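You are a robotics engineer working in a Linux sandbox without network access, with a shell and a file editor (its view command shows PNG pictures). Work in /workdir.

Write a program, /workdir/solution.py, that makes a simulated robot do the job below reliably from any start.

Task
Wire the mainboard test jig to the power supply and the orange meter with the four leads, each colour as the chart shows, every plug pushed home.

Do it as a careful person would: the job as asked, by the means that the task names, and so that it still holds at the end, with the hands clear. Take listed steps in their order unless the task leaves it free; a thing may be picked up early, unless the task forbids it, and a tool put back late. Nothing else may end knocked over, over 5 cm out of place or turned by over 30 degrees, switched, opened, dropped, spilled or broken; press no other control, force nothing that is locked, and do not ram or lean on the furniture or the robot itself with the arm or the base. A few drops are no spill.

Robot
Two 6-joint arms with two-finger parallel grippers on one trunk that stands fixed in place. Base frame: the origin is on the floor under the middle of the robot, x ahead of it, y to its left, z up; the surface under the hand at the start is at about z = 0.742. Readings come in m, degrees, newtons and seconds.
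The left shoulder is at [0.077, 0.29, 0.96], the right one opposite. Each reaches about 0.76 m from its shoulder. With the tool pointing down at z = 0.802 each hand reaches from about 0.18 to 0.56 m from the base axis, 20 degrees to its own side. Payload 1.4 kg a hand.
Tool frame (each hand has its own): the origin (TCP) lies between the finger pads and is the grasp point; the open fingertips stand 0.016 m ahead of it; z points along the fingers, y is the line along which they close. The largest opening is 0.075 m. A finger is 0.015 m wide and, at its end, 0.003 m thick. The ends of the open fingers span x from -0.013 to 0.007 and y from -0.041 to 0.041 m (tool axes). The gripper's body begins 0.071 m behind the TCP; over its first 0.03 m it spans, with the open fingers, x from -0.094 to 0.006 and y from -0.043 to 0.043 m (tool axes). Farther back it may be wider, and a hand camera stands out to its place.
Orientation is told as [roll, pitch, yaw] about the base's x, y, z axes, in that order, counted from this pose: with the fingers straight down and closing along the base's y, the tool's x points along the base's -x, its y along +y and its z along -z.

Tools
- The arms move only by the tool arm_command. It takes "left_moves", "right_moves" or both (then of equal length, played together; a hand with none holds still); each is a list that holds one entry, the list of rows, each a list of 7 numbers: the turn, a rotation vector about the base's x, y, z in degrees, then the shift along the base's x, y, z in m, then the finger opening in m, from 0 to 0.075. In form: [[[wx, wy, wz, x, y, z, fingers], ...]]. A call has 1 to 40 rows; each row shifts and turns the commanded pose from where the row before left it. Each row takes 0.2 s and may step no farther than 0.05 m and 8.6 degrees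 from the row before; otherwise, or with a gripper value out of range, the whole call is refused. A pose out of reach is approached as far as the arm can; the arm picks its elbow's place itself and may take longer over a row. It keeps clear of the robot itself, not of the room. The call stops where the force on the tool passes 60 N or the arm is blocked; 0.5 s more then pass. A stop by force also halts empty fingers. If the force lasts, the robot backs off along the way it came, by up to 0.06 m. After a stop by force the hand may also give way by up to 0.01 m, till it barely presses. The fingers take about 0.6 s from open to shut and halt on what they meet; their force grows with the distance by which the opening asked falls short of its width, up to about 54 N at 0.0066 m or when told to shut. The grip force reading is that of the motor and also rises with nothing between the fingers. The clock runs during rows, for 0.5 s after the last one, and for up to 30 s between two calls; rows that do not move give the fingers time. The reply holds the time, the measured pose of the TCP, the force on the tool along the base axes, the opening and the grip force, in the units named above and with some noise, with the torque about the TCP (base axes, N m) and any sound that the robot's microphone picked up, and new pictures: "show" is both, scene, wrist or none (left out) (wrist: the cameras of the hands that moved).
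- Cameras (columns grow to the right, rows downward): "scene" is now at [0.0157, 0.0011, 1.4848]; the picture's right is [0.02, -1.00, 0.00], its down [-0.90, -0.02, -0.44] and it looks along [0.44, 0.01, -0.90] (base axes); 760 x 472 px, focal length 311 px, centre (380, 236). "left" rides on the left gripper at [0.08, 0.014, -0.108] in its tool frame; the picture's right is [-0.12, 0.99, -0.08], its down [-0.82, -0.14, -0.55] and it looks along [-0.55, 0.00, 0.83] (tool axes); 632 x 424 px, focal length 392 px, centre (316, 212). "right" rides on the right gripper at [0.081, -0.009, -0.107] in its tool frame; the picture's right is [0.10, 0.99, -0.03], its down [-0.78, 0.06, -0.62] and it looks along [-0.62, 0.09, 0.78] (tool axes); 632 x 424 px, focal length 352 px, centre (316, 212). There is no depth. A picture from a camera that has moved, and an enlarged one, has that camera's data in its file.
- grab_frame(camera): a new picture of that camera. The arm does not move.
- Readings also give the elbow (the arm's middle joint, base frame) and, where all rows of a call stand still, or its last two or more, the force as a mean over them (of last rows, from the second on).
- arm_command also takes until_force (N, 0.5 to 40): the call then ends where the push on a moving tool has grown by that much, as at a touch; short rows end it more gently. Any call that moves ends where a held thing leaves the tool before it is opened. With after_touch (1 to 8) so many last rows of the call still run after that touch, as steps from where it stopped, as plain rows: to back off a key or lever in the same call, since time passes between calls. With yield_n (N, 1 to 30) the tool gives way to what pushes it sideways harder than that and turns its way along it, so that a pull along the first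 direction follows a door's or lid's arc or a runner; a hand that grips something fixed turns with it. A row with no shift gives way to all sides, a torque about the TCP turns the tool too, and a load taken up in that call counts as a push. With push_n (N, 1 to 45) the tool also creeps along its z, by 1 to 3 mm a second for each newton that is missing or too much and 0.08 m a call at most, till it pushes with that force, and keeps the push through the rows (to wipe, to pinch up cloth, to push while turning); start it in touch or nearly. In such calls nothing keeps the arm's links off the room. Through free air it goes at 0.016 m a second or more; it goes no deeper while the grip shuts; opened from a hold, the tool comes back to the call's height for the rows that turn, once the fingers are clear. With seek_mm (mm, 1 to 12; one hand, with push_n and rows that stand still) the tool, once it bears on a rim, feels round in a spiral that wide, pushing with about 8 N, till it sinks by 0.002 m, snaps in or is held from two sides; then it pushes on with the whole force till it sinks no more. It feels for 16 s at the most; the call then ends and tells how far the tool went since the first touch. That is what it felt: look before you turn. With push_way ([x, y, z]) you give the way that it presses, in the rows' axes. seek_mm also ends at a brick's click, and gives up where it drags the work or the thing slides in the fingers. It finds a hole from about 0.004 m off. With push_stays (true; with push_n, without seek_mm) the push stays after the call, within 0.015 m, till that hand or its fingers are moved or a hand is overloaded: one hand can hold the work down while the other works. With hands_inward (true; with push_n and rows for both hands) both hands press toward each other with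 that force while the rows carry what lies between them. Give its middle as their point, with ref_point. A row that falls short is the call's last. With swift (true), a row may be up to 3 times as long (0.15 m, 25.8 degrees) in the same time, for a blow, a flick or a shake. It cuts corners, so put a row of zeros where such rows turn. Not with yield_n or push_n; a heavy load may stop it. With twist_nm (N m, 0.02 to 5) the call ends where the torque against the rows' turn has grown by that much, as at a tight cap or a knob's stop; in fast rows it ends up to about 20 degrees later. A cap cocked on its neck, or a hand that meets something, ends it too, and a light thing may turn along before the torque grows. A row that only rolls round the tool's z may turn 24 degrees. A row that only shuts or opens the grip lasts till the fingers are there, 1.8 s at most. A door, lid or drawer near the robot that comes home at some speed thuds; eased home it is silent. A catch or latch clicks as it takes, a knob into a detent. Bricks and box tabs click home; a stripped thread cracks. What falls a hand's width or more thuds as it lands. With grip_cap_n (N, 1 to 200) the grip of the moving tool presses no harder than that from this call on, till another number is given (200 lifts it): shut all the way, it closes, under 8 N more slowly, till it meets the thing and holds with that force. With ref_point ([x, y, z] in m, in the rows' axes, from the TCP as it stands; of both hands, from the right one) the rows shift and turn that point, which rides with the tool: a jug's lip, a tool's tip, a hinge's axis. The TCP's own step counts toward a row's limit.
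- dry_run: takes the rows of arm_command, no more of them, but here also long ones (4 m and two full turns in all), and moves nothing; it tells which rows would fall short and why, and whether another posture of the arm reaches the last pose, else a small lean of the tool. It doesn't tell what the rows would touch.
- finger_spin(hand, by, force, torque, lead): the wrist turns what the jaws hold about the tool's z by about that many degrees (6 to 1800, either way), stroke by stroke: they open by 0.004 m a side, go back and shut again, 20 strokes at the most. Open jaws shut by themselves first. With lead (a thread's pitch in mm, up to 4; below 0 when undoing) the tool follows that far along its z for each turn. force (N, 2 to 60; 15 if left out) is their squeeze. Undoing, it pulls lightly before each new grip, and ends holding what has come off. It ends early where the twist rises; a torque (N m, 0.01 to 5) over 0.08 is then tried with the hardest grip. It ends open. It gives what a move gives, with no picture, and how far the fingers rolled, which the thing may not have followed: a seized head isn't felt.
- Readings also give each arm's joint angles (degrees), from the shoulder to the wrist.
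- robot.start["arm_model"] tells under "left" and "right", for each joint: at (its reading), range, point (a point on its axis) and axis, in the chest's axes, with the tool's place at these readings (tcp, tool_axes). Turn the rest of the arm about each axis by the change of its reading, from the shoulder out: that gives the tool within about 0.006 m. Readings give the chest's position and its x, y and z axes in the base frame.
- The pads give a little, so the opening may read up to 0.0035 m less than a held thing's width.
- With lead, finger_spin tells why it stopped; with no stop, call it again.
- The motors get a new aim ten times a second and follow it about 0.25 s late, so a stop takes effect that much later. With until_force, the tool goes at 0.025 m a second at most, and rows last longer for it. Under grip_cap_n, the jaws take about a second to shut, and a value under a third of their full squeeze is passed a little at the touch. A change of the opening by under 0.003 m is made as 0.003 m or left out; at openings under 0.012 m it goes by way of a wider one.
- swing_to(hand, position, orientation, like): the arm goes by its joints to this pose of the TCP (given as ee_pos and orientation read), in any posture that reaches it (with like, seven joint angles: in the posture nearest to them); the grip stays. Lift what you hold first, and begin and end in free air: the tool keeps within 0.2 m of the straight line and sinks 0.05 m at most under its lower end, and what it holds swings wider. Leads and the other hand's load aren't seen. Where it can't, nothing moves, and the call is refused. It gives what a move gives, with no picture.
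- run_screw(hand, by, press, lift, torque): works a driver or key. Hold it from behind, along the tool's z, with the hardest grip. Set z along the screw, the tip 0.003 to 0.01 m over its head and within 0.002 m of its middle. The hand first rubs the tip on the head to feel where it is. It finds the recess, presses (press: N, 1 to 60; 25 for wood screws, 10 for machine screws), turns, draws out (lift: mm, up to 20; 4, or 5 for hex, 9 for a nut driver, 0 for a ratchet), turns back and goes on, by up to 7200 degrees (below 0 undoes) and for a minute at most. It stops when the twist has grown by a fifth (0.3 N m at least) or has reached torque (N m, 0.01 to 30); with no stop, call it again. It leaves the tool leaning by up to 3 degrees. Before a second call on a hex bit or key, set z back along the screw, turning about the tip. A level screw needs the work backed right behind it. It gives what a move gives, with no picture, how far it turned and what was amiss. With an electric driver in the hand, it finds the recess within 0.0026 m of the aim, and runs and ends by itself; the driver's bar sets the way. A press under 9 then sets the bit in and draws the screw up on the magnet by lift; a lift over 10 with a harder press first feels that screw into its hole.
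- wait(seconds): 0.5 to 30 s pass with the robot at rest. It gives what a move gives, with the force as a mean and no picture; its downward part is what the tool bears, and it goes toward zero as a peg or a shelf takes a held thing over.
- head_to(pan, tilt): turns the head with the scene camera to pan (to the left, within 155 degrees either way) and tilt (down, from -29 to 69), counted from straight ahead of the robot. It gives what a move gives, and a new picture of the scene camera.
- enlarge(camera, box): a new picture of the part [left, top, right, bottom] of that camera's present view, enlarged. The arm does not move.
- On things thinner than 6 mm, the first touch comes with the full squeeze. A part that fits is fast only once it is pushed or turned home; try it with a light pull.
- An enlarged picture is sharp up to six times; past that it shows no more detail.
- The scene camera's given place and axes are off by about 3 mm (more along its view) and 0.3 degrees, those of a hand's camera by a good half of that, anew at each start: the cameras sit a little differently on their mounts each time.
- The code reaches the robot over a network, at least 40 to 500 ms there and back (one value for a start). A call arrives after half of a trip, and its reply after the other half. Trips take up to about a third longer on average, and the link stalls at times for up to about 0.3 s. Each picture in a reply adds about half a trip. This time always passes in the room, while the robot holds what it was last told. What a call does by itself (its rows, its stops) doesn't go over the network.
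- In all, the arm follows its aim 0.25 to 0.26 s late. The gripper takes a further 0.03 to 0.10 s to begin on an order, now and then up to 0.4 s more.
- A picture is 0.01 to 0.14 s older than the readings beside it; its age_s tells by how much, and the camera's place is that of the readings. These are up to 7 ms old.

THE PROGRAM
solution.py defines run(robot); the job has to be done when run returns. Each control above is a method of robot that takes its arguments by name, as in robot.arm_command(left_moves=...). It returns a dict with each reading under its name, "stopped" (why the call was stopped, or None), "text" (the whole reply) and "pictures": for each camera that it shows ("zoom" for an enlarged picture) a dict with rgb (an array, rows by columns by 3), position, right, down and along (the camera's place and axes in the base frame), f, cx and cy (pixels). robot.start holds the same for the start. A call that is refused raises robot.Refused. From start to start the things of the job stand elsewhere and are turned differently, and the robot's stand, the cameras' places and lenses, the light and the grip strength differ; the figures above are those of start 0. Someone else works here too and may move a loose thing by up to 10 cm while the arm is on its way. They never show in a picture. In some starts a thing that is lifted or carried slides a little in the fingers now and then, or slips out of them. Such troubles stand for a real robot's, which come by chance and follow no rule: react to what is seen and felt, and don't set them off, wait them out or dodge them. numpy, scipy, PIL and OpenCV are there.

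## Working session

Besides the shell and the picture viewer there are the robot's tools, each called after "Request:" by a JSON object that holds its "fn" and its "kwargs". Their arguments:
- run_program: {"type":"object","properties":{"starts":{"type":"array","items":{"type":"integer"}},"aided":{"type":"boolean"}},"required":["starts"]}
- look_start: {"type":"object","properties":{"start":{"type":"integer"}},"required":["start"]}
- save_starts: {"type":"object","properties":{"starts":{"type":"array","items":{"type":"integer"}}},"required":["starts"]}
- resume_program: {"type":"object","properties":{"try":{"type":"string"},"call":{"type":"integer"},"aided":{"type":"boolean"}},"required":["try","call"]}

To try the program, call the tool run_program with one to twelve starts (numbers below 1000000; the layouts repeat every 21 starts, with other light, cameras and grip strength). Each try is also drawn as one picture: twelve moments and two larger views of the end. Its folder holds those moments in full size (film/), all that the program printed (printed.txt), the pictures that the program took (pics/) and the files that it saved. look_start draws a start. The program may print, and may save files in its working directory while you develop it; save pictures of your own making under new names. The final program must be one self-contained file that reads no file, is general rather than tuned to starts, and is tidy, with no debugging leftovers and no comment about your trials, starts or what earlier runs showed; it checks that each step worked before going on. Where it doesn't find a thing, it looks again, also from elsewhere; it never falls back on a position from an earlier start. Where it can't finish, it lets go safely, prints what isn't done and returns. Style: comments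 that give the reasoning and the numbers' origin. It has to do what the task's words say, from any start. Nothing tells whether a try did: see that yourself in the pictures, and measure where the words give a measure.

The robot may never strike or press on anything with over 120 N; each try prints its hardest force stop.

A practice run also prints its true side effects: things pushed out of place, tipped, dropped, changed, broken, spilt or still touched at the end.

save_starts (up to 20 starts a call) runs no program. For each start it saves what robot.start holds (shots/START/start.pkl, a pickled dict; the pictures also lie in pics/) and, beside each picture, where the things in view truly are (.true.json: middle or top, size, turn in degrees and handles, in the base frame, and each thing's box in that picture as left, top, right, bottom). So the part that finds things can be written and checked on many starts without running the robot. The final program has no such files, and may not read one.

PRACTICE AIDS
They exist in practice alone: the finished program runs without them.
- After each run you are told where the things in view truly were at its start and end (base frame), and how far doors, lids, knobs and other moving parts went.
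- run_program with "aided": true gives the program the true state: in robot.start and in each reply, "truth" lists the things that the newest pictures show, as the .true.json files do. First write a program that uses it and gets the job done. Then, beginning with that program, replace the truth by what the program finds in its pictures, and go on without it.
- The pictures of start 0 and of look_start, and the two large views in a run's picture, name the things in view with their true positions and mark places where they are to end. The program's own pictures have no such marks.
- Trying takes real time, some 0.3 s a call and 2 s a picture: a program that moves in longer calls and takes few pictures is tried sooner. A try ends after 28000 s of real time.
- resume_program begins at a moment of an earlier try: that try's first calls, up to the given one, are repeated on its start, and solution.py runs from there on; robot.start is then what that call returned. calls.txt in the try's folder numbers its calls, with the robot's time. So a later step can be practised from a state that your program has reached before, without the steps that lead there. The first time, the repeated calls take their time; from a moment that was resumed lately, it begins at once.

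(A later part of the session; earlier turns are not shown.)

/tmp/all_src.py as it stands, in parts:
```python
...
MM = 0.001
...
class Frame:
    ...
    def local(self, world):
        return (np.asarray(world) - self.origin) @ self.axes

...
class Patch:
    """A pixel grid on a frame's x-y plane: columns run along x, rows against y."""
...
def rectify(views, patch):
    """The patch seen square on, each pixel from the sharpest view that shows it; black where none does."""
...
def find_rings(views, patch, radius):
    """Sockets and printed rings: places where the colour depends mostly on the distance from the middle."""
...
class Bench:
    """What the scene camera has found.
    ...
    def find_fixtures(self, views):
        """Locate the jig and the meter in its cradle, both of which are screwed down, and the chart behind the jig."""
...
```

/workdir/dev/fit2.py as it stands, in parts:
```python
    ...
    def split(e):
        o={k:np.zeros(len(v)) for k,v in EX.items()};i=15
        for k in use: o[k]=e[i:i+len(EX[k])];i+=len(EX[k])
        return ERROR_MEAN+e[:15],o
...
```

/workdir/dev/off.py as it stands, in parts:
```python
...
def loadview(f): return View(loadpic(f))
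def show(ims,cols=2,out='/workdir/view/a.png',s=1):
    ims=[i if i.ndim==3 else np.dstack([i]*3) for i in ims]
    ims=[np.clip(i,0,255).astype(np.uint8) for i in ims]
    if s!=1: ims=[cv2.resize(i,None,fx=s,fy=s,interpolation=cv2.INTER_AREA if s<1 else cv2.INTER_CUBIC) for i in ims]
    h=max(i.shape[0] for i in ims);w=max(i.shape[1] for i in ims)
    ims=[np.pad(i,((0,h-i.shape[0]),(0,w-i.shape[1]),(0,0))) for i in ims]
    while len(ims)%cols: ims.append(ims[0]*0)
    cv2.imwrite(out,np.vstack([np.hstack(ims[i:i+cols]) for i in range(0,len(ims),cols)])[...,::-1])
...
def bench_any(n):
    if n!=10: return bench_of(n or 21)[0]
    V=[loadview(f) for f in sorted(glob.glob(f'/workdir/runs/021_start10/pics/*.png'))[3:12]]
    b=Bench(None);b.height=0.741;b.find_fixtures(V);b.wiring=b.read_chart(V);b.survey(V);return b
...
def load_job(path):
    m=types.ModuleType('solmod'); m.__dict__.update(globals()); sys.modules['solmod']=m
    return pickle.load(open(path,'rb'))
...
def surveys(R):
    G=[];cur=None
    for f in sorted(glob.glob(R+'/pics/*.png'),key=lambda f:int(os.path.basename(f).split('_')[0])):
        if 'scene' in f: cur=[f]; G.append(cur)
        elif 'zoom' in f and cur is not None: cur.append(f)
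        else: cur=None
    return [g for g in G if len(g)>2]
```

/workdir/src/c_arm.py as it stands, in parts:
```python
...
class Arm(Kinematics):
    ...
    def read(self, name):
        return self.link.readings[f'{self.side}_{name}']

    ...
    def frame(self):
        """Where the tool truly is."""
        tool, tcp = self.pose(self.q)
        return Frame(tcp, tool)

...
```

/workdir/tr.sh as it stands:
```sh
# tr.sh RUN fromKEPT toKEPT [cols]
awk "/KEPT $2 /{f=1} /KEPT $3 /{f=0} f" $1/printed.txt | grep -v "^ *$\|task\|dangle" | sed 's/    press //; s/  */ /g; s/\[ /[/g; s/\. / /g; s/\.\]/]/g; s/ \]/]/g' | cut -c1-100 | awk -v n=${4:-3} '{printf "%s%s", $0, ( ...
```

Request:
{"fn": "run_program", "kwargs": {"starts": [22,23,24,25,26,27,50,30,31]}}

```text
start 22: the program ran to its end; ended at 1509 s after 805 calls; force stops 0; side effects: none; picture: runs/051_start22/film.png
truly, at the start (base frame, m): red patch lead middle [0.391, 0.231, 0.745]; red banana plug middle [0.345, 0.438, 0.748], turned 45.0 degrees; red banana plug middle [0.425, 0.009, 0.748], turned 24.0 degrees; yellow patch lead middle [0.361, 0.015, 0.745]; yellow banana plug middle [0.281, 0.217, 0.748], turned 37.0 degrees; yellow banana plug middle [0.345, -0.209, 0.748], turned -30.0 degrees; black patch lead middle [0.262, 0.139, 0.747]; black banana plug middle [0.271, 0.346, 0.749], turned 31.0 degrees; black banana plug middle [0.325, -0.07, 0.748], turned 29.0 degrees; blue patch lead middle [0.356, 0.082, 0.746]; blue banana plug middle [0.281, 0.301, 0.748], turned 19.0 degrees; blue banana plug middle [0.474, -0.118, 0.748], turned 29.0 degrees; small power supply middle [0.508, 0.439, 0.804], turned -102.0 degrees; orange meter middle [0.566, -0.149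, 0.76], turned -82.0 degrees
truly, at the end (base frame, m): red patch lead middle [0.374, 0.345, 0.775]; red banana plug middle [0.427, 0.419, 0.775], turned -102.0 degrees; red banana plug middle [0.468, 0.23, 0.778], turned -34.0 degrees; yellow patch lead middle [0.48, -0.032, 0.791]; yellow banana plug middle [0.518, -0.181, 0.782], turned -54.0 degrees; yellow banana plug middle [0.496, 0.035, 0.78], turned -48.0 degrees; black patch lead middle [0.414, 0.317, 0.779]; black banana plug middle [0.476, 0.174, 0.778], turned 77.0 degrees; black banana plug middle [0.441, 0.485, 0.775], turned -102.0 degrees; blue patch lead middle [0.562, -0.029, 0.813]; blue banana plug middle [0.488, 0.09, 0.778], turned 126.0 degrees; blue banana plug middle [0.515, -0.156, 0.781], turned -67.0 degrees

start 23: the program ran to its end; ended at 20 s after 23 calls; force stops 0; side effects: none; picture: runs/051_start23/film.png
truly, at the start (base frame, m): red patch lead middle [0.396, 0.169, 0.735]; red banana plug middle [0.358, 0.404, 0.738], turned 9.0 degrees; red banana plug middle [0.434, -0.065, 0.738], turned 9.0 degrees; yellow patch lead middle [0.335, 0.106, 0.737]; yellow banana plug middle [0.282, 0.31, 0.738], turned 26.0 degrees; yellow banana plug middle [0.375, -0.097, 0.738], turned 43.0 degrees; black patch lead middle [0.363, 0.323, 0.736]; black banana plug middle [0.368, 0.553, 0.738], turned -16.0 degrees; black banana plug middle [0.377, 0.091, 0.738], turned -5.0 degrees; blue patch lead middle [0.335, 0.01, 0.735]; blue banana plug middle [0.254, 0.214, 0.738], turned 5.0 degrees; blue banana plug middle [0.337, -0.208, 0.738], turned -8.0 degrees; small power supply middle [0.512, 0.42, 0.796], turned -103.0 degrees; orange meter middle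 [0.587, -0.147, 0.751], turned -83.0 degrees
truly, at the end (base frame, m): red patch lead middle [0.396, 0.169, 0.735]; red banana plug middle [0.358, 0.404, 0.738], turned 9.0 degrees; red banana plug middle [0.434, -0.065, 0.738], turned 9.0 degrees; yellow patch lead middle [0.335, 0.106, 0.737]; yellow banana plug middle [0.282, 0.31, 0.738], turned 26.0 degrees; yellow banana plug middle [0.375, -0.097, 0.738], turned 43.0 degrees; black patch lead middle [0.363, 0.323, 0.736]; black banana plug middle [0.368, 0.553, 0.738], turned -16.0 degrees; black banana plug middle [0.377, 0.091, 0.738], turned -5.0 degrees; blue patch lead middle [0.335, 0.01, 0.735]; blue banana plug middle [0.254, 0.214, 0.738], turned 5.0 degrees; blue banana plug middle [0.337, -0.208, 0.738], turned -8.0 degrees

start 24: the program ran to its end; ended at 1385 s after 786 calls; force stops 0; side effects: none; picture: runs/051_start24/film.png
truly, at the start (base frame, m): red patch lead middle [0.358, -0.001, 0.744]; red banana plug middle [0.311, 0.223, 0.745], turned -9.0 degrees; red banana plug middle [0.417, -0.227, 0.745], turned 8.0 degrees; yellow patch lead middle [0.37, -0.036, 0.744]; yellow banana plug middle [0.421, 0.182, 0.745], turned -38.0 degrees; yellow banana plug middle [0.335, -0.263, 0.745], turned -14.0 degrees; black patch lead middle [0.364, 0.175, 0.742]; black banana plug middle [0.392, 0.41, 0.745], turned -7.0 degrees; black banana plug middle [0.336, -0.059, 0.745], turned -7.0 degrees; blue patch lead middle [0.368, -0.174, 0.744]; blue banana plug middle [0.349, 0.059, 0.749], turned 13.0 degrees; blue banana plug middle [0.366, -0.41, 0.745], turned 0.0 degrees; small power supply middle [0.543, 0.281, 0.8], turned -132.0 degrees; orange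 meter middle [0.532, -0.305, 0.757], turned -92.0 degrees
truly, at the end (base frame, m): red patch lead middle [0.421, 0.214, 0.775]; red banana plug middle [0.484, 0.297, 0.771], turned -133.0 degrees; red banana plug middle [0.501, 0.086, 0.774], turned -52.0 degrees; yellow patch lead middle [0.516, -0.21, 0.794]; yellow banana plug middle [0.478, -0.328, 0.778], turned -72.0 degrees; yellow banana plug middle [0.494, -0.112, 0.774], turned -77.0 degrees; black patch lead middle [0.465, 0.192, 0.787]; black banana plug middle [0.499, 0.029, 0.774], turned 63.0 degrees; black banana plug middle [0.529, 0.348, 0.771], turned 48.0 degrees; blue patch lead middle [0.476, -0.151, 0.787]; blue banana plug middle [0.479, -0.302, 0.778], turned 92.0 degrees; blue banana plug middle [0.496, -0.056, 0.775], turned -71.0 degrees
truly, parts that move: door lever turns from 0 (shut) to 40 (open) degrees: -0 at the start, -0 to -0 on the way, -0 at the end

start 25: the program ran to its end; ended at 980 s after 588 calls; force stops 0; side effects: none; picture: runs/051_start25/film.png
truly, at the start (base frame, m): red patch lead middle [0.396, -0.115, 0.75]; red banana plug middle [0.44, 0.109, 0.752], turned -3.0 degrees; red banana plug middle [0.352, -0.308, 0.752], turned 50.0 degrees; yellow patch lead middle [0.371, -0.177, 0.75]; yellow banana plug middle [0.405, 0.032, 0.753], turned 1.0 degrees; yellow banana plug middle [0.351, -0.389, 0.752], turned 36.0 degrees; black patch lead middle [0.36, 0.046, 0.749]; black banana plug middle [0.399, 0.273, 0.752], turned -3.0 degrees; black banana plug middle [0.274, -0.17, 0.752], turned -15.0 degrees; blue patch lead middle [0.318, -0.202, 0.749]; blue banana plug middle [0.38, 0.027, 0.752], turned -16.0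 degrees; blue banana plug middle [0.29, -0.433, 0.752], turned 5.0 degrees; orange meter middle [0.474, -0.433, 0.764], turned -100.0 degrees; small power supply middle [0.564, 0.124, 0.808], turned -73.0 degrees
truly, at the end (base frame, m): red patch lead middle [0.41, 0.0, 0.779]; red banana plug middle [0.506, 0.071, 0.779], turned -74.0 degrees; red banana plug middle [0.497, -0.042, 0.783], turned -60.0 degrees; yellow patch lead middle [0.472, -0.368, 0.814]; yellow banana plug middle [0.463, -0.237, 0.782], turned 46.0 degrees; yellow banana plug middle [0.418, -0.449, 0.787], turned -107.0 degrees; black patch lead middle [0.41, 0.011, 0.776]; black banana plug middle [0.486, 0.136, 0.779], turned -73.0 degrees; black banana plug middle [0.487, -0.098, 0.782], turned -73.0 degrees; blue patch lead middle [0.467, -0.29, 0.81]; blue banana plug middle [0.422, -0.424, 0.785], turned -29.0 degrees; blue banana plug middle [0.473, -0.182, 0.783], turned -79.0 degrees; door lever middle [0.208, 0.562, 1.027], turned to -0.0 degrees (shut 0.0, open 40.0)
truly, parts that move: door lever turns from 0 (shut) to 40 (open) degrees: -0 at the start, -0 to -0 on the way, -0 at the end

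start 26: the program ran to its end; ended at 1689 s after 896 calls; force stops 0; side effects: none; picture: runs/051_start26/film.png
truly, at the start (base frame, m): red patch lead middle [0.396, 0.058, 0.75]; red banana plug middle [0.407, 0.29, 0.751], turned 3.0 degrees; red banana plug middle [0.399, -0.171, 0.755], turned 16.0 degrees; yellow patch lead middle [0.399, -0.018, 0.75]; yellow banana plug middle [0.391, 0.208, 0.751], turned 17.0 degrees; yellow banana plug middle [0.404, -0.25, 0.751], turned 3.0 degrees; black patch lead middle [0.388, 0.133, 0.749]; black banana plug middle [0.341, 0.363, 0.751], turned 10.0 degrees; black banana plug middle [0.435, -0.097, 0.751], turned 12.0 degrees; blue patch lead middle [0.401, -0.093, 0.75]; blue banana plug middle [0.372, 0.136, 0.751], turned 1.0 degrees; blue banana plug middle [0.441, -0.323, 0.751], turned 1.0 degrees; small power supply middle [0.536, 0.316, 0.806], turned -73.0 degrees; orange meter middle [0.537, -0.218, 0.763], turned -92.0 degrees
truly, at the end (base frame, m): red patch lead middle [0.436, 0.207, 0.786]; red banana plug middle [0.507, 0.171, 0.78], turned 168.0 degrees; red banana plug middle [0.479, 0.263, 0.777], turned 113.0 degrees; yellow patch lead middle [0.449, -0.132, 0.862]; yellow banana plug middle [0.485, -0.24, 0.784], turned -77.0 degrees; yellow banana plug middle [0.501, -0.024, 0.78], turned -61.0 degrees; black patch lead middle [0.42, 0.173, 0.773]; black banana plug middle [0.505, 0.115, 0.78], turned 72.0 degrees; black banana plug middle [0.46, 0.327, 0.777], turned 109.0 degrees; blue patch lead middle [0.505, -0.099, 0.797]; blue banana plug middle [0.486, -0.216, 0.784], turned 107.0 degrees; blue banana plug middle [0.502, 0.032, 0.78], turned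 -123.0 degrees

start 27: the program ran to its end; ended at 1881 s after 1212 calls; force stops 1, the hardest at 73 N; side effects: none; picture: runs/051_start27/film.png
truly, at the start (base frame, m): red patch lead middle [0.385, 0.296, 0.734]; red banana plug middle [0.329, 0.527, 0.737], turned 15.0 degrees; red banana plug middle [0.453, 0.068, 0.737], turned 15.0 degrees; yellow patch lead middle [0.431, 0.023, 0.734]; yellow banana plug middle [0.33, 0.191, 0.737], turned 39.0 degrees; yellow banana plug middle [0.478, -0.168, 0.737], turned -9.0 degrees; black patch lead middle [0.316, 0.156, 0.735]; black banana plug middle [0.326, 0.349, 0.737], turned 46.0 degrees; black banana plug middle [0.336, -0.053, 0.737], turned 33.0 degrees; blue patch lead middle [0.358, 0.008, 0.735]; blue banana plug middle [0.26, 0.209, 0.737], turned -7.0 degrees; blue banana plug middle [0.516, -0.167, 0.738], turned 36.0 degrees; small power supply middle [0.502, 0.457, 0.796], turned -105.0 degrees
truly, at the end (base frame, m): red patch lead middle [0.364, 0.356, 0.773]; red banana plug middle [0.432, 0.439, 0.765], turned -106.0 degrees; red banana plug middle [0.477, 0.279, 0.769], turned -29.0 degrees; yellow patch lead middle [0.559, -0.053, 0.806]; yellow banana plug middle [0.522, 0.074, 0.769], turned 118.0 degrees; yellow banana plug middle [0.559, -0.135, 0.789], turned -146.0 degrees; black patch lead middle [0.407, 0.365, 0.783]; black banana plug middle [0.45, 0.509, 0.765], turned 75.0 degrees; black banana plug middle [0.49, 0.22, 0.769], turned -30.0 degrees; blue patch lead middle [0.521, 0.028, 0.789]; blue banana plug middle [0.509, 0.133, 0.769], turned 63.0 degrees; blue banana plug middle [0.554, -0.11, 0.781], turned 87.0 degrees

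start 50: the program ran to its end; ended at 1944 s after 1217 calls; force stops 0; side effects: none; picture: runs/051_start50/film.png
truly, at the start (base frame, m): red patch lead middle [0.312, 0.123, 0.753]; red banana plug middle [0.256, 0.334, 0.755], turned -17.0 degrees; red banana plug middle [0.402, -0.083, 0.755], turned 46.0 degrees; yellow patch lead middle [0.401, 0.033, 0.753]; yellow banana plug middle [0.264, 0.218, 0.755], turned 24.0 degrees; yellow banana plug middle [0.486, -0.172, 0.755], turned 6.0 degrees; black patch lead middle [0.321, 0.13, 0.753]; black banana plug middle [0.196, 0.299, 0.755], turned -5.0 degrees; black banana plug middle [0.523, 0.02, 0.755], turned 74.0 degrees; blue patch lead middle [0.355, -0.118, 0.751]; blue banana plug middle [0.236, 0.081, 0.755], turned 37.0 degrees; blue banana plug middle [0.515, -0.247, 0.755], turned 92.0 degrees; small power supply middle [0.314, 0.451, 0.812], turned -43.0 degrees
truly, at the end (base frame, m): red patch lead middle [0.375, 0.22, 0.793]; red banana plug middle [0.387, 0.269, 0.785], turned 120.0 degrees; red banana plug middle [0.337, 0.344, 0.782], turned -27.0 degrees; yellow patch lead middle [0.491, -0.031, 0.81]; yellow banana plug middle [0.49, 0.094, 0.785], turned 72.0 degrees; yellow banana plug middle [0.591, -0.096, 0.788], turned -4.0 degrees; black patch lead middle [0.3, 0.105, 0.8]; black banana plug middle [0.257, 0.108, 0.756], turned -152.0 degrees; black banana plug middle [0.416, 0.219, 0.785], turned -6.0 degrees; blue patch lead middle [0.579, 0.054, 0.851]; blue banana plug middle [0.46, 0.144, 0.785], turned 129.0 degrees; blue banana plug middle [0.577, -0.074, 0.788], turned -60.0 degrees

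start 30: the program ran to its end; ended at 1636 s after 934 calls; force stops 0; side effects: none; picture: runs/051_start30/film.png
truly, at the start (base frame, m): red patch lead middle [0.442, 0.031, 0.742]; red banana plug middle [0.47, 0.263, 0.745], turned -8.0 degrees; red banana plug middle [0.379, -0.177, 0.745], turned -61.0 degrees; yellow patch lead middle [0.377, -0.215, 0.742]; yellow banana plug middle [0.401, 0.019, 0.745], turned -5.0 degrees; yellow banana plug middle [0.36, -0.45, 0.745], turned -5.0 degrees; black patch lead middle [0.327, 0.061, 0.743]; black banana plug middle [0.398, 0.273, 0.745], turned -32.0 degrees; black banana plug middle [0.339, -0.169, 0.745], turned 1.0 degrees; blue patch lead middle [0.292, -0.142, 0.742]; blue banana plug middle [0.354, 0.077, 0.745], turned 1.0 degrees; blue banana plug middle [0.26, -0.368, 0.745], turned -11.0 degrees; orange meter middle [0.461, -0.387, 0.757], turned -104.0 degrees; small power supply middle [0.592, 0.193, 0.8], turned -97.0 degrees
truly, at the end (base frame, m): red patch lead middle [0.476, 0.094, 0.762]; red banana plug middle [0.516, -0.001, 0.775], turned 58.0 degrees; red banana plug middle [0.515, 0.298, 0.745], turned -14.0 degrees; yellow patch lead middle [0.429, -0.316, 0.817]; yellow banana plug middle [0.467, -0.189, 0.774], turned 28.0 degrees; yellow banana plug middle [0.405, -0.398, 0.778], turned -80.0 degrees; black patch lead middle [0.446, 0.099, 0.78]; black banana plug middle [0.527, 0.235, 0.771], turned -98.0 degrees; black banana plug middle [0.502, -0.055, 0.774], turned -60.0 degrees; blue patch lead middle [0.435, -0.22, 0.787]; blue banana plug middle [0.411, -0.374, 0.778], turned 92.0 degrees; blue banana plug middle [0.481, -0.136, 0.775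], turned -71.0 degrees; door lever middle [0.277, 0.626, 1.02], turned to -0.0 degrees (shut 0.0, open 40.0)
truly, parts that move: door lever turns from 0 (shut) to 40 (open) degrees: -0 at the start, -0 to -0 on the way, -0 at the end

start 31: the program ran to its end; ended at 1217 s after 661 calls; force stops 0; side effects: none; picture: runs/051_start31/film.png
truly, at the start (base frame, m): red patch lead middle [0.344, 0.055, 0.744]; red banana plug middle [0.325, 0.28, 0.747], turned 3.0 degrees; red banana plug middle [0.437, -0.141, 0.747], turned 49.0 degrees; yellow patch lead middle [0.366, -0.186, 0.744]; yellow banana plug middle [0.421, 0.023, 0.747], turned -8.0 degrees; yellow banana plug middle [0.437, -0.355, 0.747], turned 71.0 degrees; black patch lead middle [0.298, 0.125, 0.744]; black banana plug middle [0.271, 0.361, 0.747], turned 6.0 degrees; black banana plug middle [0.325, -0.111, 0.747], turned 6.0 degrees; blue patch lead middle [0.25, -0.092, 0.743]; blue banana plug middle [0.267, 0.137, 0.747], turned 10.0 degrees; blue banana plug middle [0.278, -0.305, 0.747], turned 39.0 degrees; small power supply middle [0.482, 0.319, 0.806], turned -27.0 degrees; orange meter middle [0.536, -0.269, 0.759], turned -85.0 degrees
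truly, at the end (base frame, m): red patch lead middle [0.382, 0.136, 0.786]; red banana plug middle [0.48, 0.236, 0.775], turned 153.0 degrees; red banana plug middle [0.456, 0.12, 0.778], turned -37.0 degrees; yellow patch lead middle [0.462, -0.189, 0.808]; yellow banana plug middle [0.483, -0.301, 0.782], turned -69.0 degrees; yellow banana plug middle [0.474, -0.088, 0.778], turned -132.0 degrees; black patch lead middle [0.366, 0.114, 0.782]; black banana plug middle [0.417, 0.269, 0.775], turned -30.0 degrees; black banana plug middle [0.461, 0.06, 0.778], turned -37.0 degrees; blue patch lead middle [0.536, -0.166, 0.825]; blue banana plug middle [0.469, -0.029, 0.778], turned 49.0 degrees; blue banana plug middle [0.481, -0.274, 0.782], turned -81.0 degrees
truly, parts that move: door lever turns from 0 (shut) to 40 (open) degrees: -0 at the start, -0 to -0 on the way, -0 at the end
```

```bash
cd /workdir; for s in 22 23 24 25 26 27 50 30 31; do echo "$s: $(grep -v '^ *$' runs/051_start$s/printed.txt | tail -1 | cut -c1-200)"; done; grep -v '^ *$' runs/051_start23/printed.txt; W=330 python3 ins.py runs/051_start27
```

```text
22: All eight plugs are home.
23: <run_path>.Failed: the pictures could not be made sense of
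24: All eight plugs are home.
25: All eight plugs are home.
26: All eight plugs are home.
27: Not done: the plug in meter COM was not heard to snap home; the plug in meter V was not heard to snap home.
50: Not done: supply - has no plug.
30: Not done: supply + has no plug.
31: All eight plugs are home.
mount [ 2.6988  0.3356 -0.8855]
mount [-2.0764  2.1935  3.2568]
Looking again: the chart's rings do not match the sockets.
Looking again: the chart's rings do not match the sockets.
Looking again: the chart's rings do not match the sockets.
Traceback (most recent call last):
  File "solution.py", line 1745, in run
    job=Job(rb); job.prepare(); keep(rb,'s0',job)
                 ~~~~~~~~~~~^^
  File "solution.py", line 1467, in prepare
    self.wiring = self.look(bench.chart.points()[::50, ::50], 700, bench.read_chart)
                  ~~~~~~~~~^^^^^^^^^^^^^^^^^^^^^^^^^^^^^^^^^^^^^^^^^^^^^^^^^^^^^^^^^
  File "solution.py", line 1458, in look
    raise Failed('the pictures could not be made sense of')
<run_path>.Failed: the pictures could not be made sense of
== runs/051_start27
 <s0@98> jig 19 V red [ 0.09 -0.07] ('left', 0.7, ([-0.64,  0.  ,  0.77]))
   g10.9 r0.89[-1.3 -1.1 -0.6]      |t -4 -2 -0 -0 -0 |s(-0) -0.4 -0.4 -0.3 -0.1 -0.1 0.8 2.4 3.0 3.5 |p(0.8,0.8) 8 11 12 12 13 14 15 17 |uF13/11 14
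 <s1@162> jig TEST yellow [-0.04 -0.16] ('right', 0.5, ([0.87, 0.  , 0.48]))
   g10.9 r0.86[ 0.1 -0.1 0.1]      |t -4 -2 -0 -0 0 |s(1) 0.3 0.3 0.5 0.7 1.0 1.8 3.6 4.8 |p(-0.7,-2.4) 9 12 14 15 17 |uF11/6 15
 <s2@221> jig REF blue [-0.06 -0.22] ('left', 0.2, ([0.87, 0.  , 0.48]))
   g10.9 r0.77[ 0.2 0.6 -0. ]      |t -4 -2 -1 -1 |s(0) -1.0 -1.0 -1.0 -0.3 -0.5 -0.5 -0.5 -0.5 -0.6 -0.5 -0.6 -0.6 -0.4 |t -24 -4 -2 -1 -1 |s(2) -1.0 -1.0 -0.8 -0.6 -0.5 -0.5 -0.5 -0.5 -0.4 -0.5 -0.4 -0.3 |t -24 -4 -2 -1 -1 |s(-2) -1.2 -1.2 -0.6 -0.7 -0.3 0.6 1.8 3.2 |p(-2.8,-1.8) 6 9 11 12 14 17 |uF10/7 14
 <s3@324> jig GND black [ 0.18 -0.21] ('left', 0.7, ([-0.64,  0.  ,  0.77]))
   g10.9 r0.89[-1.5 -0.4 -0.5]      |t -4 -2 1 1 2 2 |s(0) 1.9 1.9 1.6 2.0 1.9 1.6 4.5 5.1 5.6 |p(0.6,1.0) 11 13 14 15 16 16 18 20 |uF15/10 17
 <s4@390> supply - black [-0.33 -0.14] ('left', 1.3, ([-0.77,  0.  ,  0.64]))
   g11.2 r0.51[1.4 1.4 1.3]      |t -4 -2 -0 2 3 3 |s(-0) 3.5 3.6 3.7 3.8 3.6 4.3 6.3 6.8 7.6 |p(1.9,0.8) 11 14 16 16 17 21 23 27 |uF5/7 27
 <s5@450> supply + red [-0.36 -0.18] ('left', 0.3, ([-0.64,  0.  ,  0.77]))
   g10.9 r0.88[-0. -0.9 0. ]      |t -4 -2 -1 2 4 4 4 |s(1) 4.4 4.4 4.2 4.3 4.8 5.1 6.3 7.3 |p(-0.1,-1.1) 10 12 14 17 19 21 21 22 24 24 |uF11/8 26
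 <s6@512> meter COM blue [ 0.26 -0.18] ('left', 0.7, ([0.87, 0.  , 0.48]))
   g10.9 r0.42[-11.2 -18.9  2.7] r0.46[1.2 0.6 1.1]      |t -4 -3 -2 1 2 2 |s(-0) 2.3 2.3 3.2 3.6 3.3 5.0 6.6 7.4 |p(-0.2,-2.1) 13 15 16 18 19 20 22 23 26 30 31 32 34 38
  [569] heard None stopped stopped in row 2 (left hand): the force on the tool passed its limit at 73 N (the readings are from after the stop); the commanded pose is now the measured one
Leaving the plug as it is: stopped in row 2 (left hand): the force on the tool passed its limit at 73 N (the readings are from after the stop); the commanded pose is now the measured one.
 <s7@580> meter V yellow [ 0.35 -0.18] None
  stage right 0.54 0 [ 0.3452 -0.1793  0.2893 -0.2096] 210 169
   g11.2 <s8@618> UNSEEN ['meter COM']
meter V yellow [ 0.29 -0.22] ('right', 0.4, ([0.87, 0.  , 0.48]))
   g11.2 r0.57[ 21.5 -17.5  1.7]      |t -13 |s(-1) -14.4 -14.4 -13.7 -13.5 -13.3 -12.9 -12.9 -13.0 -12.9 -12.8 -12.5 -12.7 |t -16 -12 |s(0) -12.8 -12.8 -12.4 -12.3 -12.2 -12.3 -12.0 -12.0 -12.1 -12.1 -11.5 -11.8 |t -15 -12 |s(-4) -11.6 -11.6 -11.0 -10.8 -10.8 -10.8 -10.9 -10.9 -10.7 -10.4 -10.4 -10.5 |t -14 -10 |s(1) -11.0 -11.0 -10.5 -10.2 -9.7 -9.8 -9.7 -9.7 -9.
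meter V: the pin did not find the hole.
 <s9@755> UNSEEN ['meter COM']
meter V yellow [ 0.34 -0.15] ('right', 0.8, ([0.92, 0.  , 0.39]))
   g10.9 r0.4[2.8 1.6 5.3] r0.74[ -2.8 -20.9 -9.6] r0.55[ 8.2 -11.4  8.4] r0.39[-1.1 15.9 10.3]      |t -13 |s(-1) -12.7 -12.7 -12.2 -11.9 -11.7 -11.7 -11.6 -12.0 -11.5 -11.5 -11.4 -10.9 -10.2 -9.7 -9.3 |t -13 -9 |s(2) -9.1 -9.1 -8.5 -8.4 -8.2 -8.2 -8.1 -8.1 -7.9 -7.8 -7.9 -7.7 -7.8 |t -12 -9 |s(-1) -8.6 -8.5 -8.2 -8.2 -7.9 -7.7 -7.8 -7.5 -7.4 -7.7 -7.6 -7.4 -7.2 |t -12 -9 |s(2) -8.8 -8.7 -8.1 -8.0 -7.8 -7.7 -7.9 -8.0 -7.6 -7.
meter V: the pin did not find the hole.
['right hand out of reach, approached as far as the arm can: row 3 (row 3: joint 4 at its end (1 is at the shoulder); short by 0.013 m and 0.0 degrees)']
 <s10@897> meter V yellow [ 0.35 -0.19] None
  stage right 0.27 0 [ 0.3528 -0.1856  0.3517 -0.2048] 188 -173
   g10.9 <s11@935> meter V yellow [ 0.35 -0.2 ] None
  stage right 0.44 0 [ 0.3493 -0.2016  0.3302 -0.2096] 188 -172
   g10.9 <s12@973> meter V yellow [ 0.33 -0.21] ('right', 0.8, ([0.92, 0.  , 0.39]))
   g10.9 r0.67[ 5.8 -5.7 7.5] r0.47[-2.5 15.1 9.2] r0.45[-9.1 17.9 0.6] r0.53[-4.5 12.3 8.1] r0.52[ 9.1 -7.9 7.1]      |t -9 |s(-1) -9.4 -9.4 -9.0 -8.7 -8.3 -8.3 -7.9 -7.9 -7.8 -7.3 -7.4 -7.6 |t -20 -9 |s(2) -8.8 -8.8 -8.5 -7.9 -7.7 -7.4 -7.5 -7.3 -7.0 -6.8 -6.9 -6.6 -6.9 -6.7 |t -20 -9 |s(-2) -9.2 -9.2 -8.8 -8.7 -8.3 -7.9 -7.9 -7.7 -7.7 -7.4 -7.3 -7.3 -7.0 |t -18 -8 |s(5) -8.3 -8.4 -8.2 -7.9 -7.4 -7.3 -6.9 -7.0 -7.1 -6.5 -6.7 -6.5 -6.4 |t -19 
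meter V: the pin did not find the hole.
 <s13@1115> meter V yellow [ 0.35 -0.13] ('right', 0.4, ([0.87, 0.  , 0.48]))
   g11.2 r0.6[ 20.9 -18.  2.1] r0.37[ 6.3 -1.2 5.4] r0.66[ 4.4 -0.7 7.5] r0.39[-15.  17.4 -0.5] r0.36[-8.4 14.3 4.5]      |t -11 |s(-1) -10.8 -10.8 -10.6 -10.0 -10.0 -9.7 -9.5 -9.2 -9.2 -9.0 -8.9 -8.6 -8.4 -8.5 |t -18 -9 |s(3) -9.9 -9.9 -9.4 -9.0 -8.7 -8.6 -8.3 -8.0 -8.0 -7.8 -7.7 -7.5 -7.1 |t -16 -8 |s(-7) -7.5 -7.5 -6.9 -6.2 -5.4 |p(-4.7,-4.5) -4 -3 -1 -0 1 4 7 8 9 12 13 15
  [1201] heard None stopped stopped in row 3 (right hand): the arm was blocked; the commanded pose is now the measured one
Leaving the plug as it is: stopped in row 3 (right hand): the arm was blocked; the commanded pose is now the measured one.
 <s14@1212> Not done: the plug in meter COM was not heard to snap home; the plug in meter V was not heard to snap home.
```

```bash
cd /workdir && bash tr.sh runs/051_start27 s6 s7 3; python3 - <<'E'
exec(open('/workdir/dev/off.py').read())
R='runs/051_start27'; G=surveys(R)[-15:]; ims=[]
for k in (6,7,14):
    b=load_job(R+'/s%d.pkl'%k).bench; P=Patch(b.sockets['meter COM'].panel,(-0.1,0.1),(-0.08,0.16),0.5*MM)
    ims.append(rectify([loadview(f) for f in G[k]],P))
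show(ims,3)
E
```

```text
KEPT s6 at call 512 t 0 cpu 61 || meter COM blue [0.26 -0.18] ('left', 0.7, array([0.87, 0 , 0.48])) ||  touch -4 [-0.9 0.5 -1.6] [-5.1, 4.7, 3.2]
 grip 0.0109 [-0.9 -0.3 -1.2] [-3.7, 3.1, 3.1] ||  ring yellow 0.42 [-6.8 -21.8 0] [-11.2 -18.9 2.7] ||  ring plain 0.46 [2.9 -0.8 0] [1.2 0.6 1.1]
[-4 0 -10] 0 0 [-4.3 0.3 -9.6] [-2 1 -4] || [-2 0 -10] 0 0 [-2.8 0.4 -8.4] [-1 0 -1] || [0 0 -10] 0 0 [-1.5 0.4 -8.6] [-2 -0 -1]
[2 0 -10] 0 0 [1.2 -0.3 -8.7] [-1 -1 1] || [4 0 -10] 0 0 [2.1 -0.1 -7.8] [-4 1 -4] || [6 0 -10] 0 0 [2.3 -0.1 -7.1] [-3 0 -1]
[2.3 0 -10] 2.5 0 [2.3 -0.1 -7.6] [-0 0 -1] || [2.3 0 -10] 2.5 0 [2.3 -0.1 -7.6] [-1 0 0] || [2.3 0 -8] 2.5 0 [3.2 0.3 -7.6] [-6 0 -7]
[2.3 -0 -6] 2.5 0 [3.6 0.5 -7.3] [-8 1 -9] || [2.3 -0 -4] 2.5 0 [3.3 0.2 -5.5] [-6 1 -6] || [2.3 -0.1 -2] 2.5 0 [5 -0.6 -2.7] [-2 1 -3]
[2.3 0.2 0] 2.5 0 [6.6 -0 -2] [-3 -1 0] || [2.3 0.2 2] 2.5 0 [7.4 -0.2 -2.1] [-7 1 -9] ||  rolls -8.0 6.0
[7.4 -0.2 -2.1] 5 0 [12.7 -0.5 -3] [-3 -0 3] || [12.7 -0.2 -2.1] 4.9 0 [14.9 -0.2 -2.9] [-11 -0 -7] || [14.9 -0.2 -2.1] 5 0 [15.9 -0.3 -3.2] [-11 -1 -5]
[15.9 -0.2 -2.1] 5.7 0 [17.5 -0.2 -3.3] [-13 -1 -7] || [17.5 -0.2 -2.1] 6.4 0 [18.8 -0.4 -3.2] [-15 -0 -11] || [18.8 -0.2 -2.1] 7.4 0 [20.4 -0.2 -3.7] [-18 0 -12]
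[20.4 -0.2 -2.1] 8.3 0 [21.7 -0.4 -3.5] [-22 -0 -14] || [21.7 -0.2 -2.1] 9.7 0 [23 -0.2 -4.2] [-24 -1 -16] || [23 -0.2 -2.1] 11.5 0 [25.6 -0.3 -5.7] [-27 0 -19]
[25.6 -0.2 -2.1] 12.2 0 [30.5 -0.2 -7.5] [-29 -1 -18] || [30.5 -0.2 -2.1] 11.2 0 [31.4 -0.4 -5.9] [-30 -0 -20] || [31.4 -0.2 -2.1] 12.5 0 [32.4 -0.2 -5.8] [-34 -0 -25]
[32.4 -0.2 -2.1] 15 0 [34.1 -0.3 -6.2] [-38 -0 -27] || [34.1 -0.2 -2.1] 17.8 0 [38.1 0.1 -8.2] [-44 -1 -32] ||  [569] heard None stopped stopped in row 2 (left hand): the force on the tool passed its limit at 73
Leaving the plug as it is: stopped in row 2 (left hand): the force on the tool passed its limit at 7 || 
```

View /workdir/view/a.png

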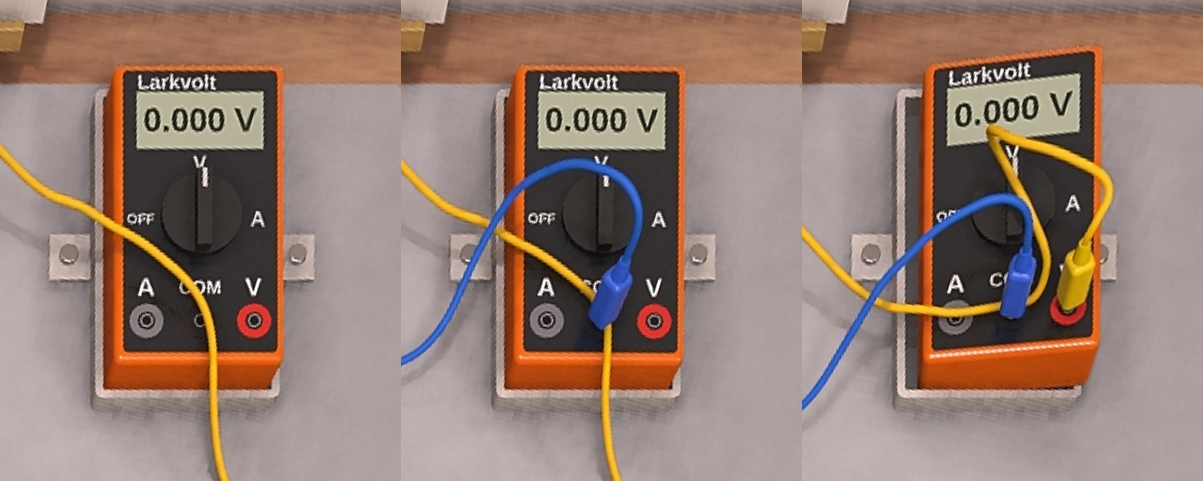

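```bash
cd /workdir && W=420 python3 ins.py runs/051_start30 | tail -n +9; W=420 python3 ins.py runs/051_start50 | tail -n +10
```

```text
   g10.2 r0.78[-0.1 -0.6 -0.8]      |t -4 -2 -2 -2 |s(-0) -1.8 -1.8 -1.5 -1.5 -1.4 -0.9 0.7 2.0 |p(0.3,-2.0) 4 7 9 11 14 |uF7/7 12
 <s4@327> supply - black [-0.38 -0.2 ] ('left', 1.0, ([-0.77,  0.  ,  0.64]))
   g0.0supply -: the fingers stayed 0.0 mm apart and did not get the black lead.
 <s5@350> supply - black [-0.38 -0.2 ] ('left', 1.0, ([-0.77,  0.  ,  0.64]))
   g0.0supply -: the fingers stayed 0.0 mm apart and did not get the black lead.
 <s6@373> supply + red [-0.29 -0.12] None
  stage left 1.3 0 [-0.2941 -0.1237 -0.2715 -0.1997] 142 92
   g10.4 <s7@411> supply + red [-0.29 -0.2 ] None
  stage left 0.99 0 [-0.2946 -0.2043 -0.3543 -0.1562] 142 55
   g14.1 <s8@449> supply - black [-0.38 -0.21] None
  stage left 0.98 0 [-0.3763 -0.2114 -0.3563 -0.2005] 97 60
   g10.4 <s9@487> supply - black [-0.36 -0.19] None
  stage left 0.52 0 [-0.3638 -0.1947 -0.3332 -0.1988] 71 67
   g10.2 <s10@525> supply - black [-0.34 -0.2 ] ('left', 0.1, ([-0.64,  0.  ,  0.77]))
   g9.9 r0.84[-0.1 5. -2.9]      |t -4 -2 -0 1 1 |s(1) 1.2 1.2 0.7 1.0 0.7 0.8 0.5 1.8 3.0 |p(2.1,2.3) 5 8 11 13 |uF2/5 14
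 <s11@580> supply + red [-0.36 -0.15] None
  stage left 0.77 0 [-0.3647 -0.1543 -0.3669 -0.1189] 95 69
   g0.0supply +: the fingers stayed 0.0 mm apart and did not get the red lead.
 <s12@604> supply + red [-0.37 -0.14] None
  stage left 1.12 0 [-0.3687 -0.1395 -0.3531 -0.1858] 92 72
   g0.0supply +: the fingers stayed 0.0 mm apart and did not get the red lead.
 <s13@628> supply + red [-0.37 -0.13] ('left', 1.2, ([-0.77,  0.  ,  0.64]))
   g0.0supply +: the fingers stayed 0.0 mm apart and did not get the red lead.
 <s14@652> supply + red [-0.38 -0.11] ('left', 1.2, ([-0.77,  0.  ,  0.64]))
   g0.0supply +: the fingers stayed 0.0 mm apart and did not get the red lead.
 <s15@676> meter COM blue [ 0.24 -0.18] ('right', 0.4, ([0.87, 0.  , 0.48]))
   g10.2 r0.66[ 0.2 -0.2 0.3]      |t -3 -1 -1 -1 |s(-0) -1.2 -1.2 -0.9 -0.4 -0.6 -0.7 1.3 2.4 3.4 |p(1.1,-0.9) 7 9 12 14 |uF6/5 13
 <s16@730> meter V yellow [ 0.42 -0.18] ('right', 0.6, ([0.87, 0.  , 0.48]))
   g10.2 r0.75[ 0. -0.2 -0.1]      |t -4 -3 -1 -0 0 |s(0) -0.4 -0.4 0.0 0.0 0.5 0.9 2.1 2.9 4.2 |p(1.5,-0.9) 8 10 12 13 15 |uF7/7 14
 <s17@786> supply + red [-0.38 -0.11] ('left', 1.2, ([-0.77,  0.  ,  0.64]))
   g0.0supply +: the fingers stayed 0.0 mm apart and did not get the red lead.
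 <s18@810> supply + red [-0.38 -0.1 ] None
  stage left 0.76 0 [-0.379  -0.1025 -0.366  -0.1781] 84 65
   g0.0supply +: the fingers stayed 0.0 mm apart and did not get the red lead.
 <s19@834> supply + red [-0.38 -0.1 ] None
  stage left 0.85 0 [-0.3788 -0.1025 -0.3585 -0.1711] 85 80
   g0.0supply +: the fingers stayed 0.0 mm apart and did not get the red lead.
 <s20@859> supply + red [-0.38 -0.1 ] None
  stage left 0.55 0 [-0.379  -0.0955 -0.3679 -0.1164] 81 80
   g0.0supply +: the fingers stayed 0.0 mm apart and did not get the red lead.
 <s21@884> supply + red [-0.38 -0.1 ] None
  stage left 0.54 0 [-0.378  -0.0993 -0.3641 -0.1406] 81 80
   g0.0supply +: the fingers stayed 0.0 mm apart and did not get the red lead.
 <s22@909> supply + red [-0.38 -0.09] None
  stage left 0.78 0 [-0.3786 -0.087  -0.3539 -0.1523] 78 67
   g0.0supply +: the fingers stayed 0.0 mm apart and did not get the red lead.
 <s23@934> Not done: supply + has no plug.
   g1.4 <s4@345> jig 19 V red [-0.18 -0.06] None
  stage left 2.46 0.06634006753710577 [-0.211  -0.0855 -0.2092 -0.0745] 87 86
   g1.4 <s5@384> jig 19 V red [-0.2  -0.06] None
  stage left 2.41 0.06364112461377358 [-0.2187 -0.0808 -0.2077 -0.0889] 84 92
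   g1.4 <s6@423> jig 19 V red [-0.19 -0.07] None
  stage left 2.48 0.05338322370381355 [-0.2095 -0.0821 -0.2021 -0.0874] 74 101
   g1.4 <s7@462> jig 19 V red [-0.21 -0.1 ] ('left', 1.2, ([0.87, 0.  , 0.48]))
   g10.8 r0.83[-0.2 0.6 0.5]      |t -5 -4 -1 1 1 |s(-1) 0.7 0.7 0.8 1.1 0.9 1.2 2.0 3.6 4.7 |p(0.8,0.2) 8 11 13 15 17 |uF1/6 15
 <s8@525> jig GND black [-0.22 -0.15] None
  stage left 3.6 0.10310184938273884 [-0.2277 -0.193  -0.2052 -0.1131] 123 115
   g1.4 <s9@563> jig GND black [-0.18 -0.15] None
  stage left 3.01 0.05891066849510045 [-0.2057 -0.2098 -0.1306 -0.1649] 142 138
   g1.8 <s10@601> jig GND black [-0.09 -0.11] None
  stage left 2.51 0.06957139683569281 [-0.1424 -0.1512 -0.1923 -0.0912] 120 98
   g0.7 <s11@638> jig GND black [ 0.15 -0.05] None
  stage right 2.31 0.03979216394823778 [ 0.144  -0.0533  0.1059 -0.0889] -9 -11
   g1.8 <s12@674> jig GND black [ 0.16 -0.06] ('left', 0.6, ([-0.64,  0.  ,  0.77]))
   g10.8 r0.91[0.2 0.9 0.3]      |t -5 -2 -2 -1 |s(0) -1.2 -1.2 -1.5 -1.3 -1.3 0.6 1.8 2.3 |p(0.3,-0.7) 8 10 11 12 15 |uF6/6 13
 <s13@734> turning supply 14.0
Clearing away: no free way was found for the left arm.
 <s14@748> turning supply 7.0
 <s15@763> supply - black [-0.1  -0.18] None
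  stage left 0.69 0 [-0.0955 -0.1791 -0.0469 -0.1203] 72 50
   g10.8 <s16@802> supply - black [-0.05 -0.14] None
  stage left 0.56 0 [-0.053  -0.1423 -0.0299 -0.1248] 20 41
   g10.8 <s17@841> supply - black [-0.04 -0.15] None
  stage left 0.4 0 [-0.0367 -0.1466 -0.0262 -0.0725] 17 29
   g10.8 <s18@877> supply + red [-0.15 -0.11] None
  stage left 2.65 0.06523803395592198 [-0.1404 -0.1204 -0.1761 -0.0765] 162 100
   g25.6supply +: the fingers stayed 25.6 mm apart and did not get the red lead.
 <s19@899> supply + red [-0.15 -0.11] None
  stage left 2.88 0.06524784980652482 [-0.1404 -0.1204 -0.1963 -0.0867] 162 88
   g25.6supply +: the fingers stayed 25.6 mm apart and did not get the red lead.
 <s20@921> supply + red [-0.15 -0.11] ('left', 1.6, ([0.96, 0.  , 0.29]))
   g10.8 r0.84[0.1 0.7 0.3]      |t -4 -3 -1 1 2 2 |s(0) 1.2 1.2 1.7 2.1 1.9 1.9 2.1 3.6 4.1 5.6 |p(-0.2,-0.3) 5 4 4 |uF0/7 1 |t -25 -4 -2 0 1 2 2 |s(-1) 1.7 1.7 1.6 3.0 4.3 |p(-0.4,-1.2) 5 8 11 13 16 |uF0/6 15
 <s21@1000> supply - black [-0.04 -0.11] None
  stage left 1.76 0 [-0.0367 -0.1108  0.0182 -0.0855] 3 -5
   g0.0supply -: the fingers stayed 0.0 mm apart and did not get the black lead.
 <s22@1025> meter COM blue [ 0.31 -0.19] ('right', 0.4, ([0.87, 0.  , 0.48]))
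   g10.8 r0.7[ 0.5 -0.2 0.4]      |t -3 -1 -0 -0 0 |s(0) 0.2 0.1 0.5 0.9 1.6 1.5 0.8 2.5 4.3 4.9 |p(1.0,2.3) 11 13 17 |uF9/4 16
 <s23@1081> meter V yellow [ 0.32 -0.1 ] ('right', 0.7, ([-0.64,  0.  ,  0.77]))
   g10.8 r0.44[17.5 7.8 3.6] r0.38[4.8 1.4 0.2] r0.38[ 7.5 21.8 10.6] r0.36[-2.1 17.4 8.3] r0.35[-0.7 -8.1 -2.2] r0.91[-1.5 1.  0. ]      |t -4 -3 -1 1 1 |s(1) 1.2 1.2 1.3 1.5 1.5 2.1 1.8 1.5 4.5 5.9 6.3 |p(-0.7,1.3) 12 17 |uF3/4 16
 <s24@1140> supply - black [-0.05 -0.14] None
  stage right 0.57 0 [-0.0538 -0.143   0.0287 -0.1004] 3 -10
   g10.8 <s25@1179> supply - black [ 0.02 -0.11] None
  stage left 1.85 0.04063698504470799 [ 0.0106 -0.1426  0.0285 -0.1923] -112 -123
   g1.1 <s26@1217> Not done: supply - has no plug.
```

```bash
cd /workdir && python3 - <<'E'
exec(open('/workdir/dev/off.py').read())
R='runs/051_start23'
fs=sorted(glob.glob(R+'/pics/*.png'),key=lambda f:int(os.path.basename(f).split('_')[0])); print([os.path.basename(f) for f in fs])
G=surveys(R); b=Bench(None); b.find_fixtures([loadview(f) for f in G[0]]); print(b.scale,[s.colour for s in b.sockets.values()])
i=fs.index(G[0][-1]); V=[loadview(f) for f in fs[i+1:i+3]]
for r in find_rings(V,b.chart,9.5*MM)[:16]: print(r.colour,round(r.score,2),b.chart.frame.local(r.point))
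show([rectify(V,b.chart)],1)
E
```

```text
['000_scene.png', '000_left.png', '000_right.png', '002_left.png', '003_zoom.png', '004_left.png', '005_zoom.png', '008_right.png', '009_zoom.png', '010_right.png', '011_zoom.png', '012_scene.png', '013_zoom.png', '014_zoom.png', '015_zoom.png', '016_zoom.png', '017_zoom.png', '018_zoom.png', '019_scene.png', '020_zoom.png', '021_scene.png', '022_zoom.png', '023_scene.png', '024_zoom.png']
0.9939225352480205 ['red', 'plain', 'blue', 'yellow', 'plain', 'plain', 'red']
green 0.94 [-0.1508  0.1951  0.    ]
plain 0.92 [ 0.1169  0.1953 -0.    ]
red 0.89 [ 0.1839  0.1954 -0.    ]
yellow 0.88 [0.1504 0.1954 0.    ]
plain 0.88 [-0.0804  0.3163 -0.    ]
plain 0.86 [-0.1842  0.195   0.    ]
red 0.85 [-0.0651  0.1951  0.    ]
red 0.84 [-0.1174  0.1951 -0.    ]
plain 0.84 [-0.0212  0.1952 -0.    ]
yellow 0.84 [ 0.0646  0.1952 -0.    ]
blue 0.82 [ 0.0206  0.1953 -0.    ]
plain 0.6 [-0.0183  0.3164 -0.    ]
plain 0.59 [0.1535 0.3166 0.    ]
plain 0.58 [ 0.0596  0.27   -0.    ]
plain 0.58 [-0.1844  0.2274 -0.    ]
plain 0.49 [-0.1176  0.2228 -0.    ]
```

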